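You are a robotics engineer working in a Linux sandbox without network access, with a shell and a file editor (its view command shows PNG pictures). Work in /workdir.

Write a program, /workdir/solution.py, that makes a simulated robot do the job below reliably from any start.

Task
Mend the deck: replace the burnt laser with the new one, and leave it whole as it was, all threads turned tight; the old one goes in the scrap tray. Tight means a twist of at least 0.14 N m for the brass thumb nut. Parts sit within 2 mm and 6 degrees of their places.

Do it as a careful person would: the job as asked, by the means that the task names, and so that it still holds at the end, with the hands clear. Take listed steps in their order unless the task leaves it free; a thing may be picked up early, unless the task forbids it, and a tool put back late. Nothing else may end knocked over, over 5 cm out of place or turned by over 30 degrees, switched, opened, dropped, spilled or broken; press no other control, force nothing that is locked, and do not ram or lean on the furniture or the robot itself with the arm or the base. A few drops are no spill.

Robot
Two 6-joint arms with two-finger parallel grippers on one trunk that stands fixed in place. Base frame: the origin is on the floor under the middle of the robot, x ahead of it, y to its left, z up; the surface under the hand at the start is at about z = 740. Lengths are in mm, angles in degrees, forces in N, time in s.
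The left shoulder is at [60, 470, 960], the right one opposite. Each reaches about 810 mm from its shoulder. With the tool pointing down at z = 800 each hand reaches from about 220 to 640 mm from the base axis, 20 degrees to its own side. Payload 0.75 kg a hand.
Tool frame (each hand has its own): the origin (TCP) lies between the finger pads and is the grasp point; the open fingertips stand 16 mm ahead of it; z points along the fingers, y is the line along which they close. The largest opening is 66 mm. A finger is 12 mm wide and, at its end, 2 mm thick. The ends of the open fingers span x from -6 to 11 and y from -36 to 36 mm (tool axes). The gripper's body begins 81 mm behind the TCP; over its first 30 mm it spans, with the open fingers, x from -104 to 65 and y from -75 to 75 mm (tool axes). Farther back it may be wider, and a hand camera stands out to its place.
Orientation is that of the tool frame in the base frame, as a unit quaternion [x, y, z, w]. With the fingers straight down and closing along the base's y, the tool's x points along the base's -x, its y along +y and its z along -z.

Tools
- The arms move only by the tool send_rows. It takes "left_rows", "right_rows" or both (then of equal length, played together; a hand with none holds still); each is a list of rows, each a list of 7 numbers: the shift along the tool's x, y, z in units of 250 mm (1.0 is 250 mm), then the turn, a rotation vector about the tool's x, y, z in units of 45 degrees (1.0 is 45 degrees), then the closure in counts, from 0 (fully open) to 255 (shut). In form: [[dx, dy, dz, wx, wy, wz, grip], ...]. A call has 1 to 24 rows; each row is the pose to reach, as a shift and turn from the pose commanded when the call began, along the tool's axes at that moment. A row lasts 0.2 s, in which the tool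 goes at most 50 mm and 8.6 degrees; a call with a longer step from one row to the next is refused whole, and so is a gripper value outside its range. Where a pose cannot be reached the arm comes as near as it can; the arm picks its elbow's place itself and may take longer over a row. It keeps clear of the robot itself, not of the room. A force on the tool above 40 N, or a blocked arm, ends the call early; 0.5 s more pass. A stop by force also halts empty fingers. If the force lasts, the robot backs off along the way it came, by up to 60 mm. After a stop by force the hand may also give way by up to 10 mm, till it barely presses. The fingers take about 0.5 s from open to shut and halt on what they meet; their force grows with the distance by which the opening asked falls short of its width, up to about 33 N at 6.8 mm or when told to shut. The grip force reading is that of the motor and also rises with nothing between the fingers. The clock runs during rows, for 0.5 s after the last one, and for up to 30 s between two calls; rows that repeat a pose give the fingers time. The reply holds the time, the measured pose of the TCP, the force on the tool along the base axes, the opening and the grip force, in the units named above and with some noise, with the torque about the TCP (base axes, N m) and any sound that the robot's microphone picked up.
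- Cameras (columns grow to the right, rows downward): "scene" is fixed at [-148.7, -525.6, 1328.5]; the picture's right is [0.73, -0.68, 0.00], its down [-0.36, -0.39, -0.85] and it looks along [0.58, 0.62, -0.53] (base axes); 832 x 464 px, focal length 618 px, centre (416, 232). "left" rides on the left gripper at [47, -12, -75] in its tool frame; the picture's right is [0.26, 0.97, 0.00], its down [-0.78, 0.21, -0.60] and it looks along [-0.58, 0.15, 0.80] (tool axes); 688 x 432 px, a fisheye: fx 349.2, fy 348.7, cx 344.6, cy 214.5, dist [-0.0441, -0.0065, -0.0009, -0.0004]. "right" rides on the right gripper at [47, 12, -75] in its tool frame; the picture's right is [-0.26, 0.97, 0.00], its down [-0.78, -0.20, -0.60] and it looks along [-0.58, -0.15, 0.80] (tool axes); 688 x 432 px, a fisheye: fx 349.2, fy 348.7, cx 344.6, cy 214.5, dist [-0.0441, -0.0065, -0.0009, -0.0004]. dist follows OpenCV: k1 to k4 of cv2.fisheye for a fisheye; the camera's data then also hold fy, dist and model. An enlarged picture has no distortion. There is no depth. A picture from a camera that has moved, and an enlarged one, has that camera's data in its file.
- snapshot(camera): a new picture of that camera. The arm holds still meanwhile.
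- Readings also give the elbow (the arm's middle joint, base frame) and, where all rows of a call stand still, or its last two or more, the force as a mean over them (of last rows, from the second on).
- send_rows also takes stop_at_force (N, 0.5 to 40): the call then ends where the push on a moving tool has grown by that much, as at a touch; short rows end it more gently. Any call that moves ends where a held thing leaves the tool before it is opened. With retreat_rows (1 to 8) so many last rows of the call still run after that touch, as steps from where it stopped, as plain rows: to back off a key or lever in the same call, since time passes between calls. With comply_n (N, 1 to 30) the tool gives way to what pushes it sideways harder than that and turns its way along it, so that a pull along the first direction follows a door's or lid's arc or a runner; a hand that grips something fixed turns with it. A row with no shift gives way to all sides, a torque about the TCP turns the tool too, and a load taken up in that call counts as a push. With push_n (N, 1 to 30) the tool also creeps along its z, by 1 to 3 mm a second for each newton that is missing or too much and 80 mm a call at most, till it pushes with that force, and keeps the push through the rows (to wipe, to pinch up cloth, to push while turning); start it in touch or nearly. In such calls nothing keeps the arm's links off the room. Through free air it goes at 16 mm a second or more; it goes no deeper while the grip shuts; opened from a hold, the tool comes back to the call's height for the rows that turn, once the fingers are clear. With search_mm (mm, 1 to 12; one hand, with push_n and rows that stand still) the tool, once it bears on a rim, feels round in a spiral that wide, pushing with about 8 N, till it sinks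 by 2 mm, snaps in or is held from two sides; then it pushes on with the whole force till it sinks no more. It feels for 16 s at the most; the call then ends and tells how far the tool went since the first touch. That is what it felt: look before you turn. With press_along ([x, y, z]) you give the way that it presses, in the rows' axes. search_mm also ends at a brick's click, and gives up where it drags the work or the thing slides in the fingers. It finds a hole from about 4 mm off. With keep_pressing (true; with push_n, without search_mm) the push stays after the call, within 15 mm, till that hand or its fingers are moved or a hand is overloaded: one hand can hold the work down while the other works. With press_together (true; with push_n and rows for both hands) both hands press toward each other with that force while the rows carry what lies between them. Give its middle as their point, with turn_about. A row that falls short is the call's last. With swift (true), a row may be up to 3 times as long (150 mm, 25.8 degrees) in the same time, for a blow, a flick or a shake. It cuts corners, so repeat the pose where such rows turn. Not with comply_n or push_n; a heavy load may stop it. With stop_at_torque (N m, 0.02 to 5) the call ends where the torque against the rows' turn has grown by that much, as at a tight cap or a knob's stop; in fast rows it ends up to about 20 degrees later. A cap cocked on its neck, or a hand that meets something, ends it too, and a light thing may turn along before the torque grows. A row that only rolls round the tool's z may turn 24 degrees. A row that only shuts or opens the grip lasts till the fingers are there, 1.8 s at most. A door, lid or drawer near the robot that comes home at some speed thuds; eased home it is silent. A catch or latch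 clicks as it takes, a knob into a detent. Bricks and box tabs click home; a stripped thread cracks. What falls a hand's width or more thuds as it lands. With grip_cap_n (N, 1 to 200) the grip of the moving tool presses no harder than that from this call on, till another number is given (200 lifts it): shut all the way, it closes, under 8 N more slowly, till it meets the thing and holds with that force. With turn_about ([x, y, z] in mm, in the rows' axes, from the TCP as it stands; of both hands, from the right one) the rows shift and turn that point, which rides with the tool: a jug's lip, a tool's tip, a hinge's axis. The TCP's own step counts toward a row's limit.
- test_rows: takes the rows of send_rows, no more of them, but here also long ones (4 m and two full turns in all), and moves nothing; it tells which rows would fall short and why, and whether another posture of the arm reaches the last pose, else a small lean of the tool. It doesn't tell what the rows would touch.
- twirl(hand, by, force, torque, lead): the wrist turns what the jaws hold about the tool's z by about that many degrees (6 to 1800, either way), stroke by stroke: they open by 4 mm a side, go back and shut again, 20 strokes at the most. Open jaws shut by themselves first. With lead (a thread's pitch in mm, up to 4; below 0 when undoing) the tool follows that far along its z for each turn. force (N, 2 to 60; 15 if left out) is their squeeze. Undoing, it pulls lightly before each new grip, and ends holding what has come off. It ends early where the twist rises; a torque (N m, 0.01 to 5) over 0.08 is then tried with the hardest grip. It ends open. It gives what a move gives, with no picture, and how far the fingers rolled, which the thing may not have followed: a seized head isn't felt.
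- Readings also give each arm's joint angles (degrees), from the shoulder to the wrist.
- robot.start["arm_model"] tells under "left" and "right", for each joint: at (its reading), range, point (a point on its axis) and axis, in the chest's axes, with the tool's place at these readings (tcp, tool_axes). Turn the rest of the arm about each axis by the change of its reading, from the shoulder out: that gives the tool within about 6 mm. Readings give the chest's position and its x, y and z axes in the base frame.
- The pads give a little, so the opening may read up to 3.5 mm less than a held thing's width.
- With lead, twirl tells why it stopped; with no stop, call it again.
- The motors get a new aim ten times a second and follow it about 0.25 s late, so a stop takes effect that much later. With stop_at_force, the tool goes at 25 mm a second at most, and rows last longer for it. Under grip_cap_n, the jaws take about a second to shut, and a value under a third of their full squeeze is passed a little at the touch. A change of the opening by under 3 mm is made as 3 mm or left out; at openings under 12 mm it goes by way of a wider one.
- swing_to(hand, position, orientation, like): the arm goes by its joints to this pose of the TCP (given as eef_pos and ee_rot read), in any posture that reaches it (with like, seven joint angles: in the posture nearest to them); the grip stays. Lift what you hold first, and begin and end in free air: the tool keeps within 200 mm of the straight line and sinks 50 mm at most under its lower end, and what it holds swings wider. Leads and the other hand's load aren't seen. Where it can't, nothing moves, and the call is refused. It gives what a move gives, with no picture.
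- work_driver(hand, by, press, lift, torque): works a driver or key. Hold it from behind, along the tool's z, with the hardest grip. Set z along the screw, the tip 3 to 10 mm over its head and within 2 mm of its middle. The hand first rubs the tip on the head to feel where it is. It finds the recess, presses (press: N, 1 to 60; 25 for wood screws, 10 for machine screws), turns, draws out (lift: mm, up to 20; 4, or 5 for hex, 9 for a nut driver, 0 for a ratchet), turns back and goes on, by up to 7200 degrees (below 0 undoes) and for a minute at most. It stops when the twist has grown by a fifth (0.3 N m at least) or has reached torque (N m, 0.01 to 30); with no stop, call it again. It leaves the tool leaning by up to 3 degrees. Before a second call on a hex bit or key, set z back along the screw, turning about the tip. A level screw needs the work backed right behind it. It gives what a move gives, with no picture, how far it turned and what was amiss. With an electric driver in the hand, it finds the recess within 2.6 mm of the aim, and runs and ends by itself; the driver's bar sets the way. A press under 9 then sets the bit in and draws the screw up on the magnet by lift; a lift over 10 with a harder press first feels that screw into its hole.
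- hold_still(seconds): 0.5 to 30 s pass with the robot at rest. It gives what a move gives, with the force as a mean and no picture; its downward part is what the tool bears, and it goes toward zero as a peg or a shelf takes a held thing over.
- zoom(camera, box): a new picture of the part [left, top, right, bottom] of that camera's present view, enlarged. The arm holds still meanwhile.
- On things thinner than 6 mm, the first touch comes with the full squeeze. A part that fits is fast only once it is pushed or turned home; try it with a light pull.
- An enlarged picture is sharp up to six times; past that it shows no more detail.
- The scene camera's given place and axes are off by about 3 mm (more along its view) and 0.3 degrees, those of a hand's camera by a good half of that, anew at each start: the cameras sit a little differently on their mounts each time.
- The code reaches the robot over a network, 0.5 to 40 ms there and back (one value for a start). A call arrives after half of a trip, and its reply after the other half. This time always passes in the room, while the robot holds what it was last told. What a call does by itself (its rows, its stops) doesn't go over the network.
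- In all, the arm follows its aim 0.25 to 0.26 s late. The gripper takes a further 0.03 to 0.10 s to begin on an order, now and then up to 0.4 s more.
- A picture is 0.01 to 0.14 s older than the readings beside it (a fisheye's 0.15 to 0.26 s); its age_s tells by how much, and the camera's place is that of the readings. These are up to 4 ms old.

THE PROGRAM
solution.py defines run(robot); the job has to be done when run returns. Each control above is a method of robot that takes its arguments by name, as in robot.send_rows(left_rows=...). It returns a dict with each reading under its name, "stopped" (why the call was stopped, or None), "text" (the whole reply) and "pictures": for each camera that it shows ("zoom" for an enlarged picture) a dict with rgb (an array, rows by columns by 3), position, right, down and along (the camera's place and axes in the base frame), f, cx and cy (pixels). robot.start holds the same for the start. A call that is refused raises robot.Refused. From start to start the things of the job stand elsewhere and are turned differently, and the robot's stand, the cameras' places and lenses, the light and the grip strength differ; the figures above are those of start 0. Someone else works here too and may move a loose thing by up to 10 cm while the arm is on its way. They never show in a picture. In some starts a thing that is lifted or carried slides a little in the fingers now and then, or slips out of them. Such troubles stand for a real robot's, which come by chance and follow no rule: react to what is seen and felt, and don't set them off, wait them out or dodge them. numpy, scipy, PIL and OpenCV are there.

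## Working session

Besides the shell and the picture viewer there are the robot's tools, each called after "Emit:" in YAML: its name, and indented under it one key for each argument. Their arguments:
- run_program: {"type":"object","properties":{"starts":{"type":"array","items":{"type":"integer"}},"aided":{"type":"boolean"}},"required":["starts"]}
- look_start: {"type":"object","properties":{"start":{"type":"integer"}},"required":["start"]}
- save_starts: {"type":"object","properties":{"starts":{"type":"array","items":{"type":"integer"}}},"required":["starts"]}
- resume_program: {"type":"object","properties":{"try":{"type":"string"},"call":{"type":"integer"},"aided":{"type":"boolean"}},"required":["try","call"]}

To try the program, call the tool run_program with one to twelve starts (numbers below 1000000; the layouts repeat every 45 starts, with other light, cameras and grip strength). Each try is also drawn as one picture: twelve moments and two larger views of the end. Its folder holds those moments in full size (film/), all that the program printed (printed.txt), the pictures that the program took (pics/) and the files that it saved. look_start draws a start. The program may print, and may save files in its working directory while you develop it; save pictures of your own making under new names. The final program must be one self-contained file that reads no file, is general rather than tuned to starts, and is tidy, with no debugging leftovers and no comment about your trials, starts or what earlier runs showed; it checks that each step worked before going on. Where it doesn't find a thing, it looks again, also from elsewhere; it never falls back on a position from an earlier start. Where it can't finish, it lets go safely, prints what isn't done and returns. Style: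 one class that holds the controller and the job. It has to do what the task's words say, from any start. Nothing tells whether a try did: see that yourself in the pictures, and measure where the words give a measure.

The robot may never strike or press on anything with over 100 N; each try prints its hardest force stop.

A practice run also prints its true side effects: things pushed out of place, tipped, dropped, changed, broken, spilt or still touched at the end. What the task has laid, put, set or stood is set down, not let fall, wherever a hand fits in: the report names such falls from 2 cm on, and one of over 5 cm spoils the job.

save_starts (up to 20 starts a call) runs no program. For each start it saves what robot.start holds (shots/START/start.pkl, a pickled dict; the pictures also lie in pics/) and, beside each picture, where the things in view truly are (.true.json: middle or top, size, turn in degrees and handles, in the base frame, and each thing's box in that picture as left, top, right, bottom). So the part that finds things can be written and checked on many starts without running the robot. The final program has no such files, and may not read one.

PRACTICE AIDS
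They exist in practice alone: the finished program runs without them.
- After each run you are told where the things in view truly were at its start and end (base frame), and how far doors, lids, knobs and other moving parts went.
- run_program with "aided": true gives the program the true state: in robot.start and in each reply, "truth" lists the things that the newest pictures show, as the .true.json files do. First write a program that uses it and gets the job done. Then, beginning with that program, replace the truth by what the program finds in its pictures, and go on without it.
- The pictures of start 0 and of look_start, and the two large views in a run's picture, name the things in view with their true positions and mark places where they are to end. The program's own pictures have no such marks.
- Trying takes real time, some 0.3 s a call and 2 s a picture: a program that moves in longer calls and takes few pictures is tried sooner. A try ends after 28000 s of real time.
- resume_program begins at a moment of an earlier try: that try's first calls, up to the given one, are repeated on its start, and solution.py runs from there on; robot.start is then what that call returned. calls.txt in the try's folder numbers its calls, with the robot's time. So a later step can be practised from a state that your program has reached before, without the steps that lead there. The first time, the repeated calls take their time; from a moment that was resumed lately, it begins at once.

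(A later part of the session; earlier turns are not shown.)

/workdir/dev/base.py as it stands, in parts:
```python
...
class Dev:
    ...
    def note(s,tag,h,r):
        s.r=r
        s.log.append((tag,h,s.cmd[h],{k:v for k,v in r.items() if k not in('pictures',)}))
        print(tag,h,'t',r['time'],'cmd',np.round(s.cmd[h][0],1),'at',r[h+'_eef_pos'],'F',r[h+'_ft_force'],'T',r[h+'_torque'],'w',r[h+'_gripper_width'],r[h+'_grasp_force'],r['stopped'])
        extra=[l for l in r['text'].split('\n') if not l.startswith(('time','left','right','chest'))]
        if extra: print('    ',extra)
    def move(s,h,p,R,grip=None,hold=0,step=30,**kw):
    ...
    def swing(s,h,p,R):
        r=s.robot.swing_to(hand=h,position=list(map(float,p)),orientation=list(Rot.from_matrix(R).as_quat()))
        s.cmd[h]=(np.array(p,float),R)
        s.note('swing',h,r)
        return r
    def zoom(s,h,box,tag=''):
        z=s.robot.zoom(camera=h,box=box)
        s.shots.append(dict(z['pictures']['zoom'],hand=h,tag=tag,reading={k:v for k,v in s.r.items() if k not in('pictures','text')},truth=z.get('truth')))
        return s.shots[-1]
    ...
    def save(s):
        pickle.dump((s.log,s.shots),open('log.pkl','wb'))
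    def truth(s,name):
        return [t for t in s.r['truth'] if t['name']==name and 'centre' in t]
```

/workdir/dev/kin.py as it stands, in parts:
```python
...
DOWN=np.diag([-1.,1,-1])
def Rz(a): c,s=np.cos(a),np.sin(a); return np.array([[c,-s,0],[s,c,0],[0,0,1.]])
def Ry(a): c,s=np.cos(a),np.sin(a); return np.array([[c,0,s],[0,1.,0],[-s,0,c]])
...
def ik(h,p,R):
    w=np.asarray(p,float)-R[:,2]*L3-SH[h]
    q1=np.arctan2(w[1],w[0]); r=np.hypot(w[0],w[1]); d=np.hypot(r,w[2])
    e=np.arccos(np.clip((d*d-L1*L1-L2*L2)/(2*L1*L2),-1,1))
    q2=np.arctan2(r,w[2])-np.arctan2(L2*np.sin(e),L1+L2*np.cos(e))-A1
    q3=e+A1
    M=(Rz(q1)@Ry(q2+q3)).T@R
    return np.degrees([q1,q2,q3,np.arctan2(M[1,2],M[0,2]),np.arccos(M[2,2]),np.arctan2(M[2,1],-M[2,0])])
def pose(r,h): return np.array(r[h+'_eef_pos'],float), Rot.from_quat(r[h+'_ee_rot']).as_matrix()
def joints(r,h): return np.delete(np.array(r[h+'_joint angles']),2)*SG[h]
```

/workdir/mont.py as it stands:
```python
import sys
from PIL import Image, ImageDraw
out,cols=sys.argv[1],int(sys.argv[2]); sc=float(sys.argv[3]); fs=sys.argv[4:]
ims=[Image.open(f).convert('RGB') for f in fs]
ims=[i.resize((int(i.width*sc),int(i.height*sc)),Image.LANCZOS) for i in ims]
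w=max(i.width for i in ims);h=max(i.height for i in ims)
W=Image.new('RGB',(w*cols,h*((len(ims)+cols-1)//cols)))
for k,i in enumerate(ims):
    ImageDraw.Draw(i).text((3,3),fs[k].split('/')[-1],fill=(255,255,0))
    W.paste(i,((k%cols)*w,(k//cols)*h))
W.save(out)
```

View /workdir/pics/m.png

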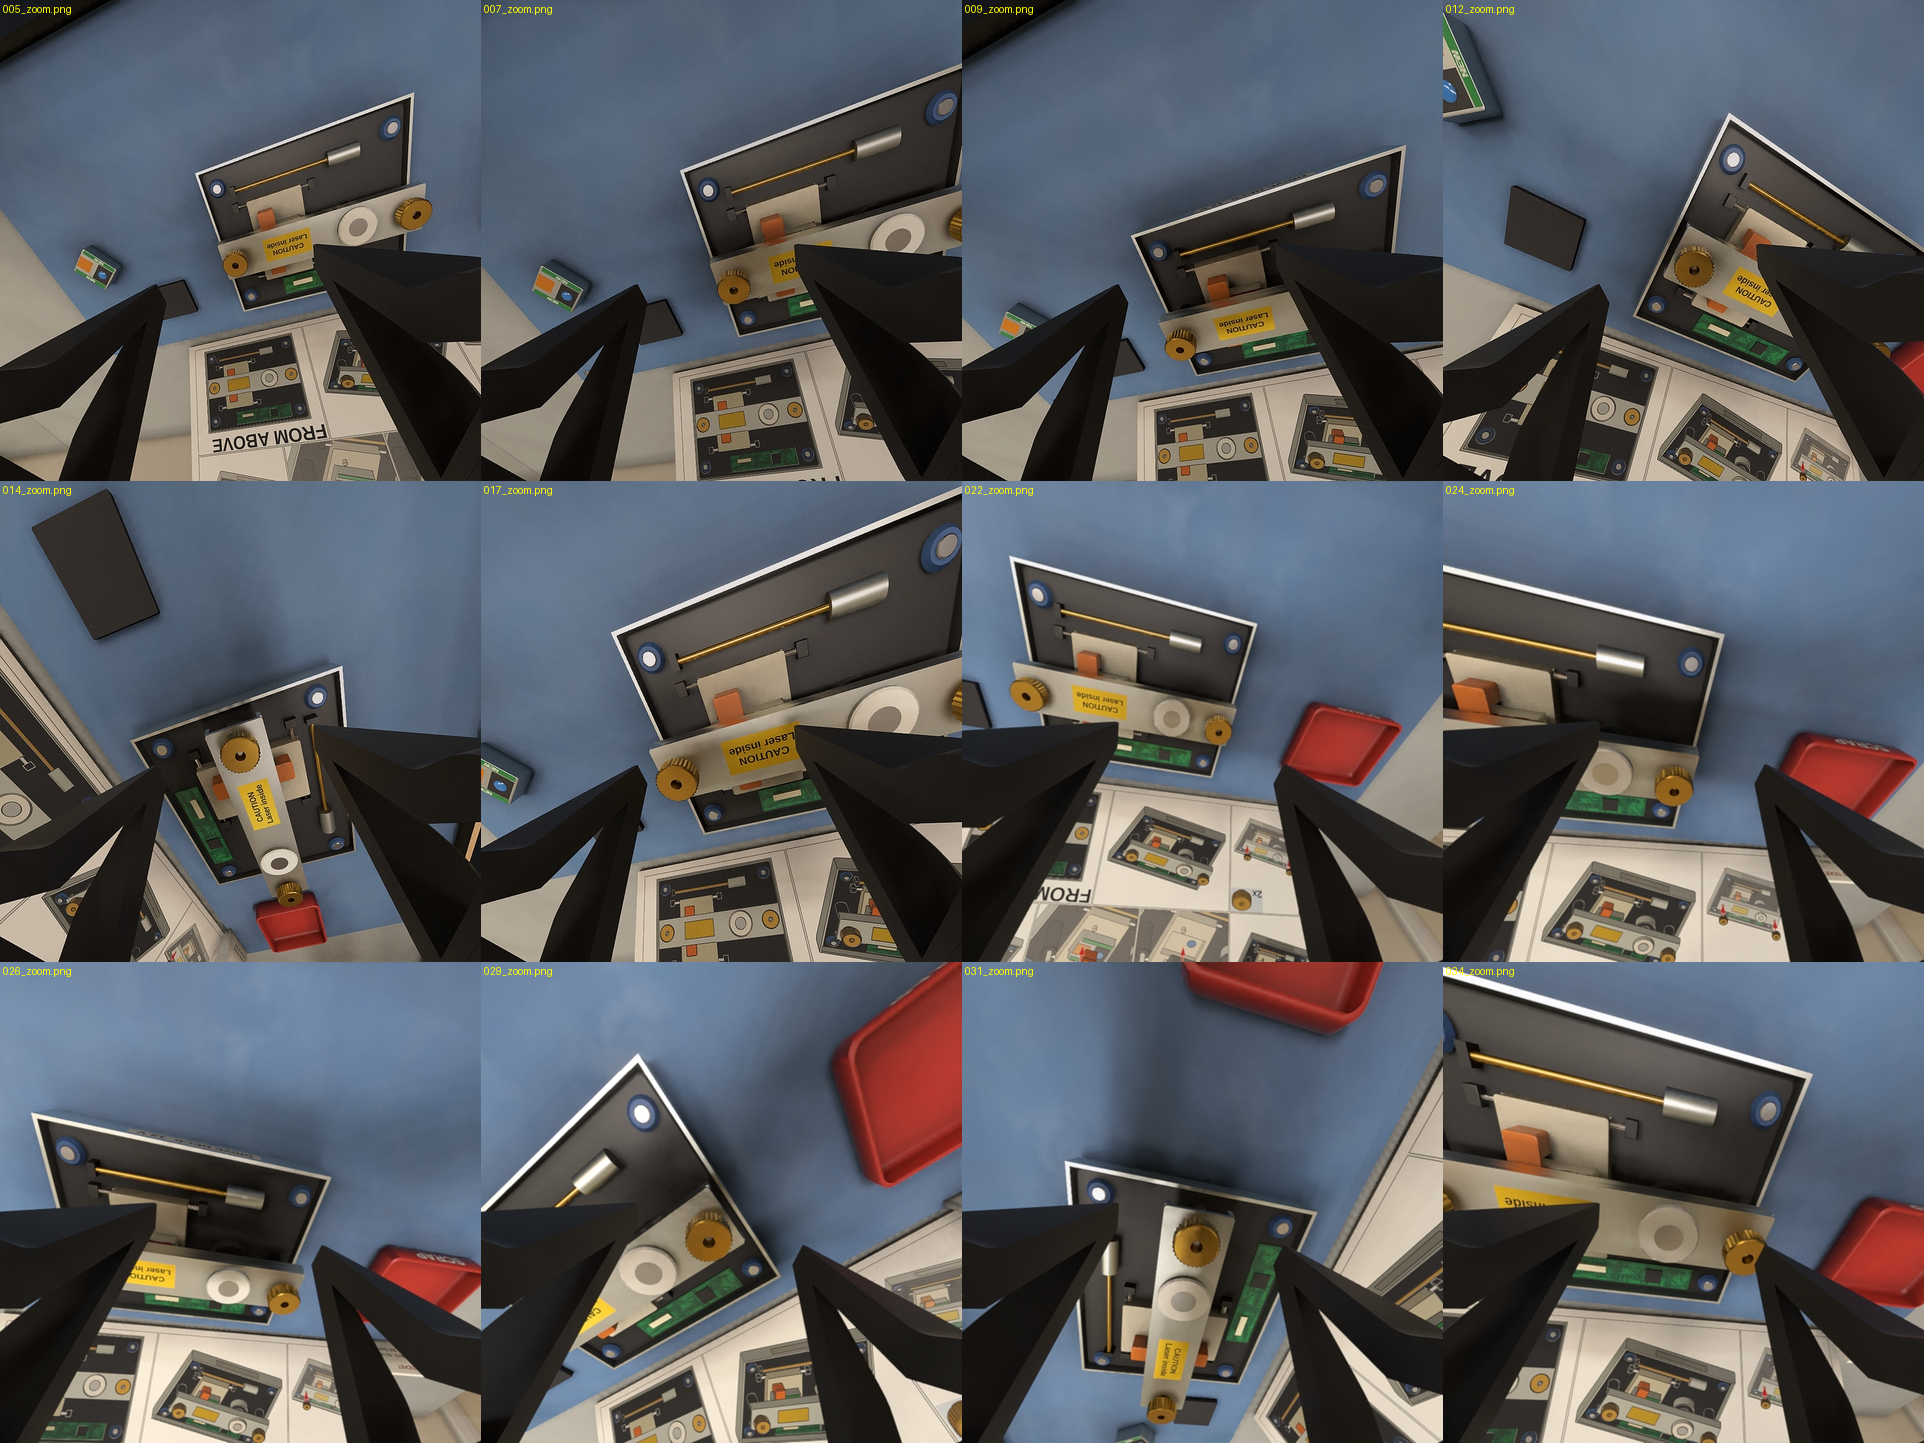

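```bash
cd /workdir; cat > dev/vis.py <<'E'
import numpy as np, cv2, pickle
from scipy.spatial.transform import Rotation as Rot
from scipy.ndimage import map_coordinates, gaussian_filter1d
from PIL import Image
def camT(c):
    T=np.eye(4); U,_,V=np.linalg.svd(np.array([c['right'],c['down'],c['along']]).T); T[:3,:3]=U@V; T[:3,3]=c['position']; return T
def proj(c,T,P):
    Q=(np.asarray(P,float)-T[:3,3])@T[:3,:3]
    return Q[...,:2]/Q[...,2:]*c['f']+[c['cx'],c['cy']]
def back(c,T,uv,z):
    uv=np.asarray(uv,float); d=np.concatenate([(uv-[c['cx'],c['cy']])/c['f'],np.ones(uv.shape[:-1]+(1,))],-1)@T[:3,:3].T
    return T[:3,3]+d*((z-T[2,3])/d[...,2:])
def ortho(c,T,z,x0,x1,y0,y1,res):
    xs=np.arange(x1,x0,-res); ys=np.arange(y1,y0,-res)
    X,Y=np.meshgrid(xs,ys,indexing='ij'); uv=proj(c,T,np.dstack([X,Y,np.full_like(X,z,float)])).astype(np.float32)
    return cv2.remap(c['rgb'],uv[...,0],uv[...,1],cv2.INTER_LINEAR)
def grid(img,x1,y1,res,step=10):
    img=img.copy()
    for x in np.arange(np.floor(x1/step)*step,x1-img.shape[0]*res,-step):
        r=int(round((x1-x)/res)); img[r,::4]=(0,255,255); cv2.putText(img,str(int(x)),(0,r),0,0.35,(255,255,0))
    for y in np.arange(np.floor(y1/step)*step,y1-img.shape[1]*res,-step):
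        r=int(round((y1-y)/res)); img[::4,r]=(0,255,255); cv2.putText(img,str(int(y)),(r,10),0,0.35,(255,255,0))
    return img
def upd(T,x):
    D=np.eye(4); D[:3,:3]=Rot.from_rotvec(x[3:6]).as_matrix(); D[:3,3]=x[:3]; return T@D
E
python3 mont.py pics/m.png 2 1 runs/007_start0/pics/005_zoom.png runs/007_start0/pics/014_zoom.png runs/007_start0/pics/009_zoom.png runs/007_start0/pics/031_zoom.png
```

```text
(no output)
```

View /workdir/pics/m.png

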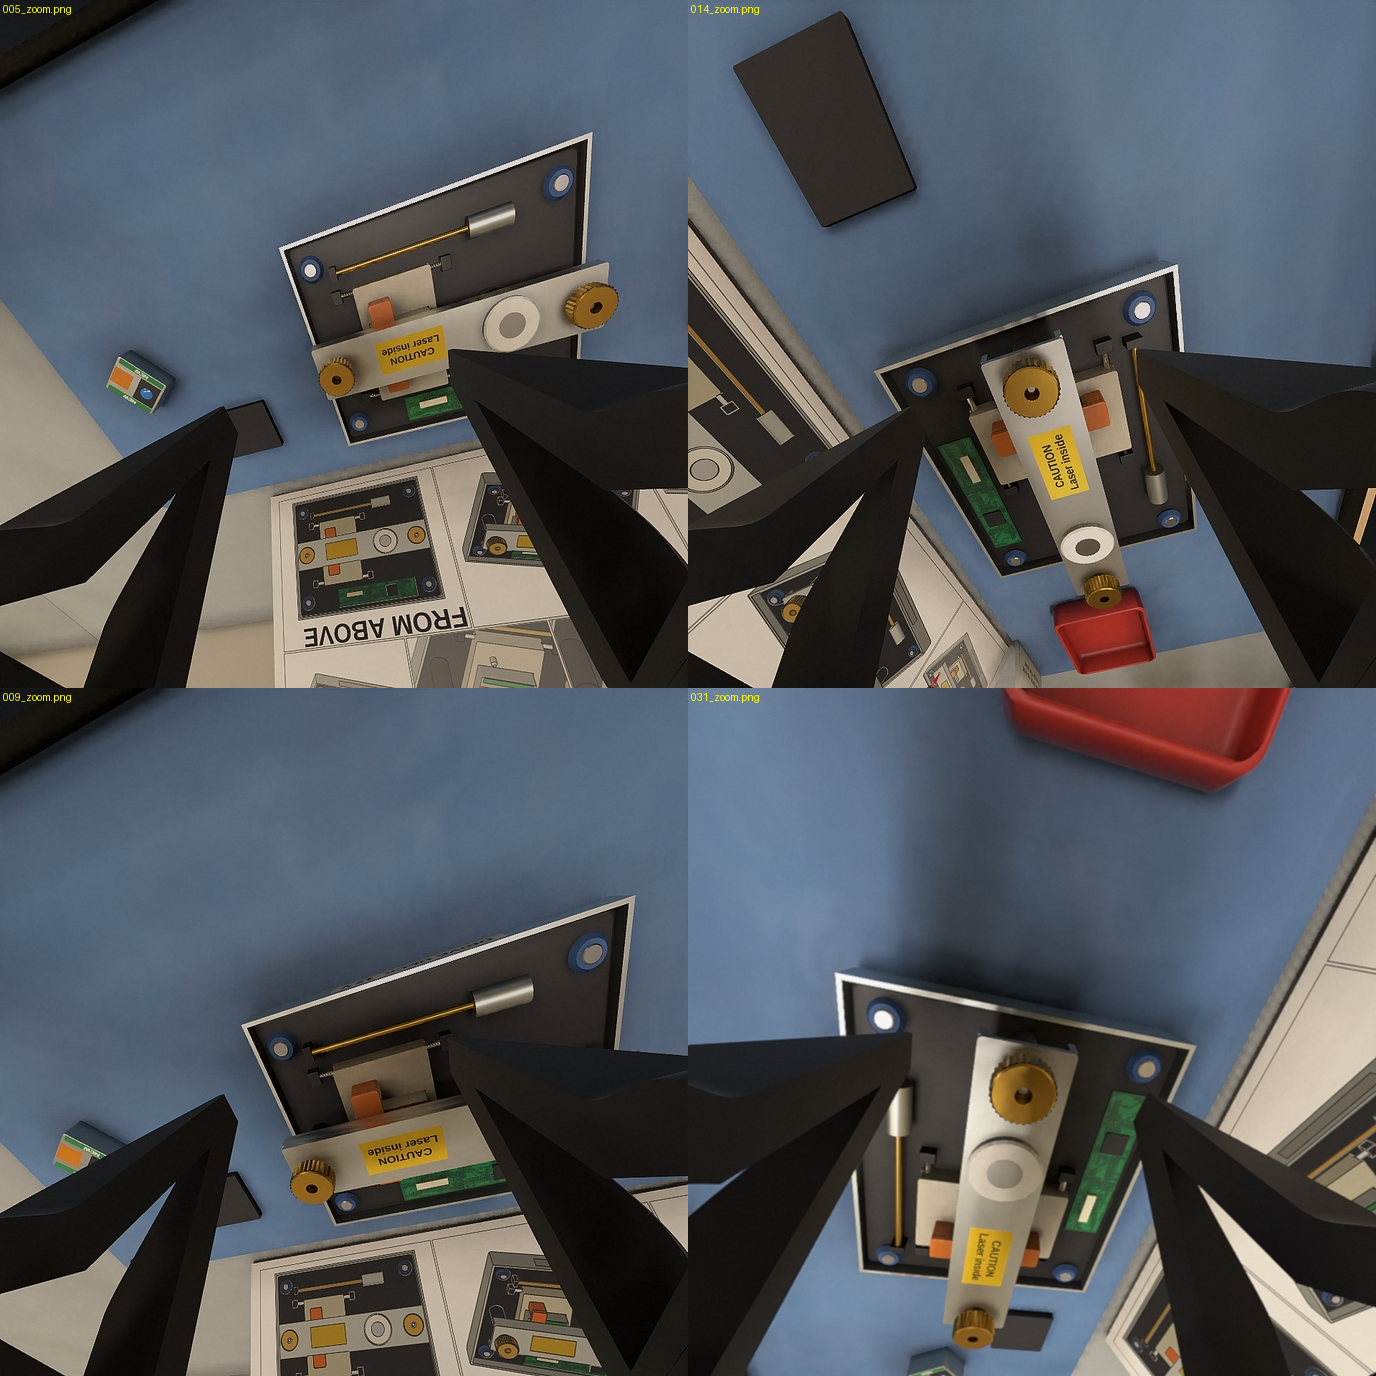

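```bash
cd /workdir; cat > dev/ba1.py <<'E'
import sys; sys.path.insert(0,'/workdir/dev')
from vis import *
from scipy.optimize import least_squares
np.set_printoptions(precision=2,suppress=True,linewidth=200)
log,shots=pickle.load(open('runs/007_start0/log.pkl','rb'))
obs={0:dict(cNR=(279,248),cNL=(592,132),cFR=(348,445),mNR=(310,270),mNL=(562,183),mFR=(359,424),nR=(336,380),nL=(597,307),d=(512,325),lNR=(376,343),lNL=(443,325),lFL=(446,360),lFR=(383,376)),
4:dict(cNR=(490,263),cFR=(186,371),cFL=(315,577),cNL=(508,529),mNR=(454,309),mFR=(231,382),mFL=(328,559),mNL=(483,520),nR=(345,393),nL=(416,597),d=(398,547),lFR=(340,437),lNR=(381,425),lNL=(399,486),lFL=(363,497)),
2:dict(cNR=(242,338),cNL=(635,208),cFR=(334,538),mNR=(281,361),mNL=(592,266),mFR=(346,517),nR=(312,501),lNR=(359,455),lNL=(440,437),lFL=(447,470),lFR=(370,487)),
10:dict(cNL=(147,283),cFL=(508,357),cFR=(398,604),cNR=(171,583),mNL=(195,332),mFL=(458,381),mFR=(378,587),mNR=(200,569),nL=(335,408),nR=(285,648),d=(319,486))}
D=np.array([365,-40,0.])
def pts(m):
    P={}
    for a,sx in (('N',-1),('F',1)):
        for b,sy in (('R',-1),('L',1)):
            P['c'+a+b]=[73*sx,86*sy,m[0]]; P['m'+a+b]=[m[1]*sx,m[2]*sy,m[3]]; P['l'+a+b]=[m[4]*sx,m[5]+m[6]*sy,m[7]]
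    P['nR']=[0,-m[10],815];P['nL']=[0,m[10],815];P['d']=[0,m[8],m[9]]
    return P
def res(x):
    P=pts(x[:11]); r=[]
    for k,(i,o) in enumerate(obs.items()):
        T=upd(camT(shots[i]),x[11+6*k:17+6*k])
        for n,uv in o.items(): r+=list(proj(shots[i],T,P[n]+D)-uv)
    return np.array(r)
x=np.r_[764,58,70,762,11,-25,20,801,30,806,70,np.zeros(24)]
s=least_squares(res,x,x_scale='jac'); print(s.x[:11],np.abs(s.fun).max(),s.fun.std())
from kin import *
ims=[]
for k,i in enumerate(obs):
    c=shots[i]; T0=camT(c); T=upd(T0,s.x[11+6*k:17+6*k]); C=T@np.linalg.inv(T0)
    p,R=pose(c['reading'],c['hand'])
    print(i,c['hand'],p,'tcp err',C[:3,:3]@p+C[:3,3]-p,'rot',Rot.from_matrix(C[:3,:3]).as_rotvec(degrees=True))
    ims.append(grid(ortho(c,T,s.x[0],D[0]-90,D[0]+90,D[1]-100,D[1]+100,0.3),90,100,0.3))
Image.fromarray(np.vstack([np.hstack(ims[:2]),np.hstack(ims[2:])])).save('pics/m.png')
E
python3 dev/ba1.py
```

```text
[770.11  56.17  72.11 769.21  10.   -23.98  19.39 800.97  32.07 806.71  69.96] 2.49732858475636 0.7804808030790343
0 right [334.6 -84.1 933.6] tcp err [-0.36 -6.98  1.57] rot [-0.74  3.28 -2.42]Traceback (most recent call last):
  File "/workdir/dev/ba1.py", line 32, in <module>
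    ims.append(grid(ortho(c,T,s.x[0],D[0]-90,D[0]+90,D[1]-100,D[1]+100,0.3),90,100,0.3))
               ~~~~^^^^^^^^^^^^^^^^^^^^^^^^^^^^^^^^^^^^^^^^^^^^^^^^^^^^^^^^^^^^^^^^^^^^
  File "/workdir/dev/vis.py", line 22, in grid
    r=int(round((y1-y)/res)); img[::4,r]=(0,255,255); cv2.putText(img,str(int(y)),(r,10),0,0.35,(255,255,0))
                              ~~~^^^^^^^
IndexError: index 667 is out of bounds for axis 1 with size 667
```

View /workdir/pics/m.png

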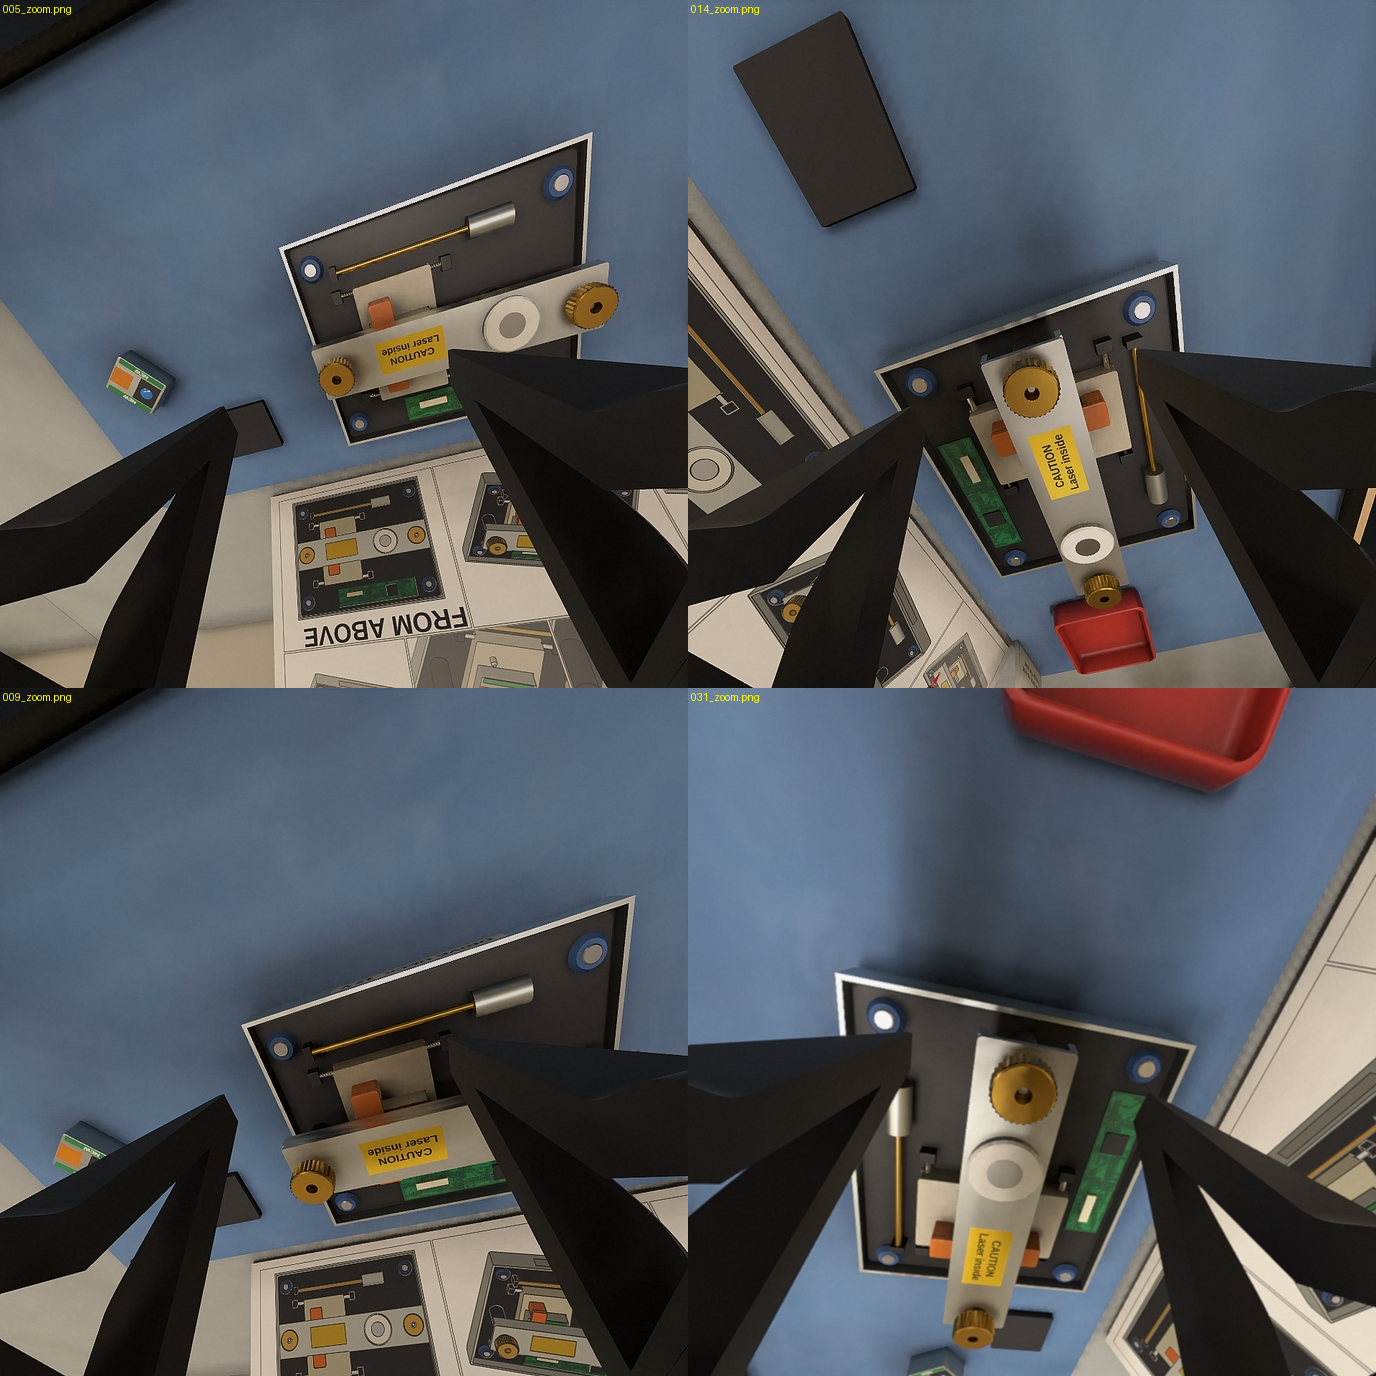

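```bash
cd /workdir; sed -i 's/r=int(round((x1-x)\/res));/r=min(img.shape[0]-1,int(round((x1-x)\/res)));/; s/r=int(round((y1-y)\/res));/r=min(img.shape[1]-1,int(round((y1-y)\/res)));/' dev/vis.py
cat > dev/fit.py <<'E'
import numpy as np, cv2
from scipy.spatial.transform import Rotation as Rot
LIGHT,RED,WARM,GREEN=(.33,.34,.33),(1,0,0),(.7,.3,-1),(-1,1,0)
def line(a,b,out,w,step=2.):
    a,b=np.array(a,float),np.array(b,float); n=max(2,int(np.linalg.norm(b-a)/step))
    P=a+(b-a)*((np.arange(n)+.5)/n)[:,None]
    return np.hstack([P,np.tile(np.r_[(b-a)/np.linalg.norm(b-a),out,w],(n,1))])
def rect(x0,x1,y0,y1,z,w,step=2.,cut=0.):
    return np.vstack([line((x0,y0+cut,z),(x0,y1-cut,z),(-1,0,0),w,step),line((x1,y0+cut,z),(x1,y1-cut,z),(1,0,0),w,step),
        line((x0+cut,y0,z),(x1-cut,y0,z),(0,-1,0),w,step),line((x0+cut,y1,z),(x1-cut,y1,z),(0,1,0),w,step)])
def circle(x,y,z,r,w,n=24):
    a=np.arange(n)*2*np.pi/n; o=np.c_[np.cos(a),np.sin(a),0*a]
    return np.hstack([o*r+[x,y,z],np.c_[-o[:,1],o[:,0],0*a],o,np.tile(w,(n,1))])
def neg(w): return tuple(-v for v in w)
def pix(c,Q): return Q[...,:2]/np.maximum(Q[...,2:],1)*c['f']+[c['cx']-.5,c['cy']-.5]
def edges(c,M,T,reach,sigma):
    """M in camera by T"""
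    if 'img' not in c: c['img']=cv2.GaussianBlur(c['rgb'].astype(np.float32),(0,0),0.7)
    R=T[:3,:3]; Q=M[:,:3]@R.T+T[:3,3]; uv=pix(c,Q)
    t=pix(c,Q+.1*M[:,3:6]@R.T)-uv; n=np.c_[-t[:,1],t[:,0]]; n/=np.linalg.norm(n,axis=1,keepdims=True)+1e-9
    n*=np.sign(((pix(c,Q+.1*M[:,6:9]@R.T)-uv)*n).sum(1))[:,None]
    s=np.arange(-reach-2,reach+3.); G=(uv[:,None]+s[None,:,None]*n[:,None]).astype(np.float32)
    H,W=c['img'].shape[:2]
    ok=(Q[:,2]>20)&(uv[:,0]>3)&(uv[:,0]<W-4)&(uv[:,1]>3)&(uv[:,1]<H-4)
    if 'mask' in c: ok&=~c['mask'][np.clip(uv[:,1],0,H-1).astype(int),np.clip(uv[:,0],0,W-1).astype(int)]
    V=cv2.remap(c['img'],G[...,0],G[...,1],cv2.INTER_LINEAR,borderMode=cv2.BORDER_REPLICATE)
    v=(V*M[:,None,9:12]).sum(2); g=(v[:,:-2]-v[:,2:])/2
    lum=V.mean(2)[:,2:-2]+25
    a,b,d=g[:,:-2],g[:,1:-1],g[:,2:]
    st=np.where((b>=a)&(b>d)&(b>1.5),b/lum,0)
    off=s[2:-2]+np.clip(.5*(a-d)/np.minimum(a-2*b+d,-1e-6),-.5,.5)
    q=st/(st+.06)*np.exp(-.5*(off/sigma)**2)
    k=q.argmax(1); i=np.arange(len(k))
    return Q,uv,n,off[i,k],np.where(ok,q[i,k],0),ok
def fit(c,M,T,sig=(10,7,5,3.5,2.5,1.5,1,1),prior=(30,30,30,.2,.2,.2)):
    """T: model->camera. updates in model frame about the model's centroid"""
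    T=T.copy(); o=M[:,:3].mean(0); x=np.zeros(6); W0=np.diag(1/np.array(prior,float)**2)
    for s in sig:
        Q,uv,n,off,q,ok=edges(c,M,T,int(2.5*s+1),s)
        f=c['f']/np.maximum(Q[:,2],1); a=np.c_[n*f[:,None],-(n*Q[:,:2]).sum(1)*f/np.maximum(Q[:,2],1)]@T[:3,:3]
        J=np.hstack([a,np.cross(M[:,:3]-o,a)]); dx=np.zeros(6)
        for _ in range(3):
            w=q/(1+((off-J@dx)/(.5*s))**2)
            A=J.T@(J*w[:,None])+W0; dx=np.linalg.solve(A,J.T@(w*off)-W0@x)
        x+=dx; D=np.eye(4); D[:3,:3]=Rot.from_rotvec(dx[3:]).as_matrix(); D[:3,3]=dx[:3]+o-D[:3,:3]@o; T=T@D
    Q,uv,n,off,q,ok=edges(c,M,T,4,1.2)
    return T,q.sum()/max(ok.sum(),1),(uv,n,off,q,ok,A)
def draw(c,info,img=None):
    img=c['rgb'].copy() if img is None else img
    uv,n,off,q,ok=info[:5]
    for p,k,o in zip(uv,q,ok):
        if o: cv2.circle(img,(int(p[0]*8),int(p[1]*8)),6,(0,255,0) if k>.25 else (255,0,255),-1,cv2.LINE_AA,3)
    return img
E
cat > dev/ba2.py <<'E'
import sys; sys.path.insert(0,'/workdir/dev')
from vis import *; from fit import *; from kin import *
np.set_printoptions(precision=2,suppress=True,linewidth=200)
parts=dict(ro=rect(-73,73,-86,86,770,RED,3),ri=rect(-71,71,-84,84,770,neg(LIGHT),3),
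 m=np.vstack([circle(56*a,72*b,769.2,4,RED) for a in(-1,1) for b in (-1,1)]),
 lab=rect(-10,10,-43.5,-4.5,801,WARM),nut=np.vstack([circle(0,y,815,3,neg(WARM)) for y in(-70,70)]),
 disc=circle(0,32,806.5,7,neg(LIGHT)))
M=np.vstack(list(parts.values())); idx=np.concatenate([[k]*len(v) for k,v in parts.items()])
rng=np.random.default_rng(0)
out={}
for st,D in ((0,[365,-40,0]),(45,[365,-40,0]),(5,[415,10,0]),(1,[465,-40,0])):
    log,shots=pickle.load(open(f'runs/007_start{st}/log.pkl','rb')); ims=[]; last=np.eye(4)
    for i,c in enumerate(shots):
        TD=np.eye(4); TD[:3,3]=D
        p,R=pose(c['reading'],c['hand']); Tt=np.eye(4); Tt[:3,:3]=R; Tt[:3,3]=p
        K=np.linalg.inv(Tt)@camT(c); best=None
        for k in range(150):
            E=upd(last if k%2==0 else np.eye(4),np.r_[rng.normal(0,3,3),rng.normal(0,.03,3)]*(k>0))
            T,sc,info=fit(c,M,np.linalg.inv(Tt@E@K)@TD,sig=(20,14,10,7,5,3.5,2.5,1.5,1,1))
            if best is None or sc>best[1]: best=T,sc,info
            if sc>.42: break
        T,sc,info=best; Ttrue=TD@np.linalg.inv(T)@np.linalg.inv(K); last=np.linalg.inv(Tt)@Ttrue
        print(st,c['hand'][0],k,'%.2f'%sc,joints(c['reading'],c['hand']),'base',Ttrue[:3,3]-p,Rot.from_matrix(Ttrue[:3,:3]@R.T).as_rotvec(degrees=True),'dq',ik(c['hand'],Ttrue[:3,3],Ttrue[:3,:3])-ik(c['hand'],p,R))
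        out[st,i]=(T,Tt,Ttrue,K,sc)
        ims.append(draw(c,info))
    Image.fromarray(np.vstack([np.hstack(ims[k:k+4]) for k in (0,4,8)])).resize((1920,1440),Image.LANCZOS).save(f'pics/f{st}.png')
pickle.dump(out,open('dev/ba2.pkl','wb'))
E
time python3 dev/ba2.py
```

```text
0 r 0 0.62 [54.6 25.9 77.7 -0.1 77.2 54.5] base [-0.8  -6.9   1.77] [-0.76  3.19 -2.53] dq [-1.34  0.43 -0.96  2.2   3.01  0.74]
0 r 0 0.52 [53.4 26.7 87.4 -0.1 66.2 53.4] base [-0.82 -6.4   1.63] [-0.78  3.1  -2.9 ] dq [-1.29  0.42 -0.98  2.19  3.04  0.77]
0 r 0 0.54 [58.9 30.4 84.3  0.  66.2 58.9] base [-0.01 -8.01  1.55] [-0.83  3.06 -2.86] dq [-1.46  0.1  -0.41  2.38  2.62  0.47]
0 r 0 0.51 [50.  30.1 85.2 -0.2 65.8  5.2] base [ 1.45 -7.89  3.02] [-0.75  4.96 -2.85] dq [-2.17  1.28 -2.66  3.46  5.23 -0.63]
0 r 0 0.63 [ 49.8  30.3  85.7  -0.2  64.4 -40. ] base [-1.32 -9.73  2.1 ] [-0.89  3.11 -2.97] dq [-1.43  0.04 -0.44  1.97  3.1   0.72]
0 r 1 0.53 [53.4 35.7 79.1  0.1 66.1 53. ] base [-0.33 -6.92  1.58] [-0.92  3.1  -2.89] dq [-1.26  0.49 -1.13  2.1   3.23  0.82]
0 l 3 0.56 [-59.5  41.9  50.6  -0.1  88.3 -59.6] base [ 2.74  2.12 -4.35] [ 2.82 -2.73 -2.69] dq [-1.04  0.96 -0.82  3.81  0.9   1.5 ]
0 l 0 0.44 [-58.6  42.   65.3  -0.2  75.4 -58.7] base [ 3.43  2.54 -4.34] [ 2.64 -2.32 -3.59] dq [-0.87  1.   -0.89  3.6   0.92  1.67]
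0 l 0 0.50 [-63.3  45.   58.1  -0.1  77.6 -63.4] base [ 3.13  1.63 -4.38] [ 2.8  -2.75 -3.28] dq [-1.01  1.32 -1.52  3.83  1.45  1.45]
0 l 0 0.57 [-55.4  44.6  62.6  -0.   75.6 -10.4] base [ 3.19  1.81 -4.31] [ 2.91 -2.28 -3.48] dq [-0.98  1.24 -1.36  3.76  1.21  1.43]
0 l 0 0.59 [-55.3  44.5  63.2   0.1  74.5  34.5] base [ 3.32  1.26 -4.07] [ 3.07 -2.18 -3.59] dq [-1.    1.49 -1.87  3.76  1.65  1.51]
0 l 5 0.47 [-58.2  50.9  51.   -0.2  79.4 -57.9] base [ 2.61  1.93 -4.51] [ 2.9  -2.59 -3.28] dq [-1.02  1.27 -1.46  3.84  1.29  1.52]
45 r 0 0.58 [54.7 25.8 77.6 -0.1 77.4 54.6] base [ 1.53 -8.87 -0.98] [-0.79  3.2  -2.86] dq [-1.7   0.53 -0.59  2.19  2.57  0.7 ]
45 r 0 0.48 [53.6 26.7 87.5 -0.1 66.1 53.5] base [ 2.12 -7.45 -0.74] [-1.39  3.23 -3.27] dq [-1.55  1.12 -1.65  1.91  3.57  0.99]
45 r 0 0.51 [59.1 30.4 84.  -0.1 66.4 59. ] base [ 2.69 -9.72 -1.14] [-0.92  3.04 -3.18] dq [-1.81  0.35 -0.29  2.3   2.31  0.45]
45 r 0 0.49 [49.9 30.2 85.5 -0.1 65.8  4.8] base [ 3.78 -7.85 -0.08] [-0.95  4.29 -3.22] dq [-2.12  1.61 -2.63  2.82  4.55 -0.01]
45 r 0 0.59 [ 49.8  30.2  85.9  -0.1  64.1 -40.1] base [ 1.74 -7.81 -0.97] [-1.04  3.1  -3.31] dq [-1.52  0.97 -1.43  1.86  3.26  1.03]
45 r 11 0.51 [53.5 35.8 78.9 -0.1 66.3 53.5] base [ 2.18 -8.3  -0.96] [-1.07  3.08 -3.21] dq [-1.55  0.87 -1.28  2.    3.12  0.87]
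45 l 3 0.61 [-59.6  42.3  49.3  -0.   89.5 -59.6] base [ 2.17  1.6  -0.93] [ 2.66 -2.77 -2.74] dq [-1.1   0.81 -1.19  3.77  1.26  1.59]
45 l 0 0.47 [-58.8  42.3  64.4  -0.   76.2 -58.8] base [ 2.32  1.81 -0.78] [ 2.61 -2.57 -3.66] dq [-1.08  0.64 -0.91  3.77  1.15  1.54]
45 l 0 0.54 [-63.2  45.   57.7   0.1  78.2 -63.2] base [ 2.38  1.42 -1.01] [ 2.51 -2.76 -3.4 ] dq [-1.05  0.84 -1.29  3.7   1.42  1.6 ]
45 l 0 0.61 [-55.3  44.7  62.2  -0.1  76.  -10.5] base [ 3.01  1.88 -0.83] [ 2.65 -2.37 -3.66] dq [-0.97  0.73 -1.11  3.7   1.18  1.67]
45 l 0 0.63 [-55.3  44.7  63.1   0.1  74.4  34.4] base [ 3.91  1.67 -0.63] [ 2.74 -2.2  -3.69] dq [-0.86  1.   -1.65  3.6   1.62  1.8 ]
45 l 3 0.50 [-58.4  50.5  51.7   0.1  78.7 -58.2] base [ 1.85  1.76 -1.12] [ 2.81 -2.7  -3.37] dq [-1.11  0.83 -1.27  3.87  1.4   1.51]
5 r 0 0.56 [53.4 42.2 49.4  0.1 89.4 53.3] base [-1.81 -3.73 -1.56] [-0.79 -0.6  -0.71] dq [ 0.26 -0.89  1.92 -0.93 -0.74  1.02]
5 r 0 0.46 [52.4 42.4 62.9  0.1 76.8 52.3] base [-1.34 -1.91 -1.13] [-1.55 -0.61 -0.48] dq [ 0.51  0.24 -0.19 -1.41  0.82  1.36]
5 r 0 0.51 [57.1 45.1 57.6  0.1 78.3 57. ] base [-1.04 -3.86 -1.8 ] [-0.63 -0.62 -0.46] dq [ 0.18 -0.67  1.61 -0.87 -0.74  0.84]
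5 r 0 0.54 [49.2 45.1 59.7 -0.1 77.2  4.3] base [-0.5  -3.61 -1.33] [-1.19 -0.48 -0.51] dq [ 0.2  -0.14  0.56 -1.13  0.19  1.  ]
5 r 0 0.57 [ 49.1  45.1  60.5  -0.1  75.6 -40.8] base [ 1.31 -3.56 -1.38] [-1.04 -0.32 -0.49] dq [-0.02  0.14  0.02 -0.94  0.42  0.72]
5 r 0 0.49 [52.4 51.9 49.2  0.  80.  52.3] base [-1.65 -3.33 -1.63] [-0.9  -0.66 -0.5 ] dq [ 0.3  -0.63  1.55 -1.07 -0.59  1.03]
5 l 1 0.60 [-52.2  38.2  56.8  -0.   86.  -52.1] base [ 3.78  6.97 -2.43] [ 2.9   1.45 -1.33] dq [ 0.51  2.18 -3.34  0.73  4.33  1.82]
5 l 0 0.50 [-51.1  38.6  69.1  -0.   74.  -51.1] base [ 3.62  6.94 -2.54] [ 2.94  1.48 -1.42] dq [ 0.49  1.94 -2.9   0.83  4.16  1.7 ]
5 l 0 0.52 [-56.1  40.8  65.6  -0.   74.5 -56. ] base [ 4.67  7.43 -2.55] [ 3.06  1.34 -1.39] dq [ 0.61  1.98 -3.05  0.72  4.35  1.83]
5 l 0 0.57 [-47.9  40.7  66.2  -0.   74.2  -3. ] base [ 2.36  7.29 -2.14] [ 2.74  1.58 -1.41] dq [ 0.44  1.72 -2.64  0.78  4.    1.66]
5 l 0 0.63 [-47.8  41.1  66.2  -0.   73.3  42.1] base [ 1.92  8.4  -2.1 ] [ 2.64  1.47 -1.42] dq [ 0.48  1.34 -1.99  0.79  3.57  1.69]
5 l 1 0.51 [-51.2  47.4  57.5  -0.   76.1 -51.2] base [ 3.72  7.24 -2.62] [ 2.99  1.46 -1.42] dq [ 0.48  2.27 -3.71  0.84  4.67  1.73]
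1 r 0 0.62 [46.  41.  51.8 -0.1 88.2 45.8] base [-3.82  1.59  2.8 ] [2.23 0.28 0.48] dq [-0.24 -1.83  2.77  1.75 -2.33 -0.85]
1 r 0 0.52 [44.8 40.8 64.7 -0.1 76.1 44.7] base [-3.47  2.07  2.71] [2.18 0.17 0.16] dq [-0.21 -1.48  2.17  1.73 -2.09 -0.87]
1 r 0 0.56 [49.8 42.4 62.7 -0.1 76.1 49.6] base [-3.69  2.04  3.09] [2.17 0.43 0.2 ] dq [-0.2  -1.47  2.11  1.79 -2.01 -0.91]
1 r 0 0.60 [41.8 43.7 60.4 -0.1 76.7 -3.3] base [-4.    0.38  3.03] [2.04 0.13 0.2 ] dq [-0.28 -1.85  2.85  1.67 -2.25 -0.93]
1 r 0 0.63 [ 41.7  44.5  60.8  -0.1  75.5 -48. ] base [-2.97 -1.04  3.01] [1.94 0.32 0.12] dq [-0.49 -1.71  2.62  1.74 -1.93 -1.11]
1 r 0 0.55 [45.2 50.1 52.3  0.  78.3 45. ] base [-3.68  1.48  3.09] [2.29 0.15 0.2 ] dq [-0.24 -2.02  3.27  1.77 -2.75 -0.89]
1 l 12 0.53 [-50.8  59.1  16.5  -0.  105.5 -50.8] base [ -1.     8.85 -11.92] [2.66 1.56 2.87] dq [ 0.36  0.37  1.7   0.39  0.98 -2.42]
1 l 0 0.44 [-49.9  50.8  48.   -0.   84.2 -49.8] base [  6.46   4.71 -20.53] [1.56 1.65 2.76] dq [ 0.95  3.79 -3.23 -0.37  1.69 -1.76]
1 l 17 0.46 [-54.4  52.6  42.3  -0.   86.  -54.4] base [ 3.37  3.92 -4.04] [1.66 0.64 2.74] dq [ 0.37  1.94 -2.92  0.38  2.72 -2.39]
1 l 0 0.52 [-46.9  52.5  42.6  -0.   85.6  -1.9] base [ 1.93  1.95 -4.18] [1.83 0.87 2.79] dq [ 0.09  2.67 -4.3   0.54  3.57 -2.73]
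1 l 0 0.63 [-46.8  52.9  43.1   0.1  84.6  43.1] base [ 0.46  1.95 -3.89] [2.08 0.81 2.74] dq [-0.09  2.46 -3.96  0.74  3.59 -2.87]
1 l 0 0.49 [-50.   65.2  21.7  -0.1  94.1 -49.8] base [ 1.86  4.82 -4.52] [1.71 0.69 2.78] dq [  0.27   5.51 -10.14   0.5    6.39  -2.45]
real	0m9.280s
user	0m9.174s
sys	0m0.272s
```

```bash
cd /workdir; sed -i "s/        print(tag,h,'t'/        if getattr(s,'verbose',1): print(tag,h,'t'/" dev/base.py; cat > dev/e4.py <<'E'
def run(robot):
    d=Dev(robot); d.verbose=0
    D=np.array(d.truth('drive deck chassis')[0]['centre']); D[2]=0
    d.swing('left',[280,300,1050],DOWN)
    d.swing('right',[280,-300,1050],DOWN)
    for h,sg in (('right',-1),('left',1)):
        d.move(h,D+[-10,sg*60,930],DOWN)
        for yaw in (0,45,90,135,180):
            R=Rz(np.radians(-sg*yaw))@DOWN
            d.move(h,D+[-10,sg*60,890],R,hold=2)
            d.zoom(h,[140,0,550,260],'roll')
        d.move(h,D+[-30,sg*60,930],Rz(np.radians(-sg*90))@DOWN)
        d.move(h,D+[-30,sg*60,930],DOWN)
        d.move(h,D+[-110,sg*130,850],Ry(np.radians(5))@DOWN)
        for g in (0,100,170,255):
            d.move(h,*d.cmd[h],grip=g,hold=2)
            d.zoom(h,[205,80,485,280] if g<150 else [275,110,415,250],'finger')
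            print(h,g,d.r[h+'_gripper_width'],d.r[h+'_grasp_force'])
        d.move(h,[280,sg*300,1000],DOWN,grip=0)
    d.save()
E
cat dev/kin.py dev/base.py dev/e4.py > solution.py
```

```text
(no output)
```

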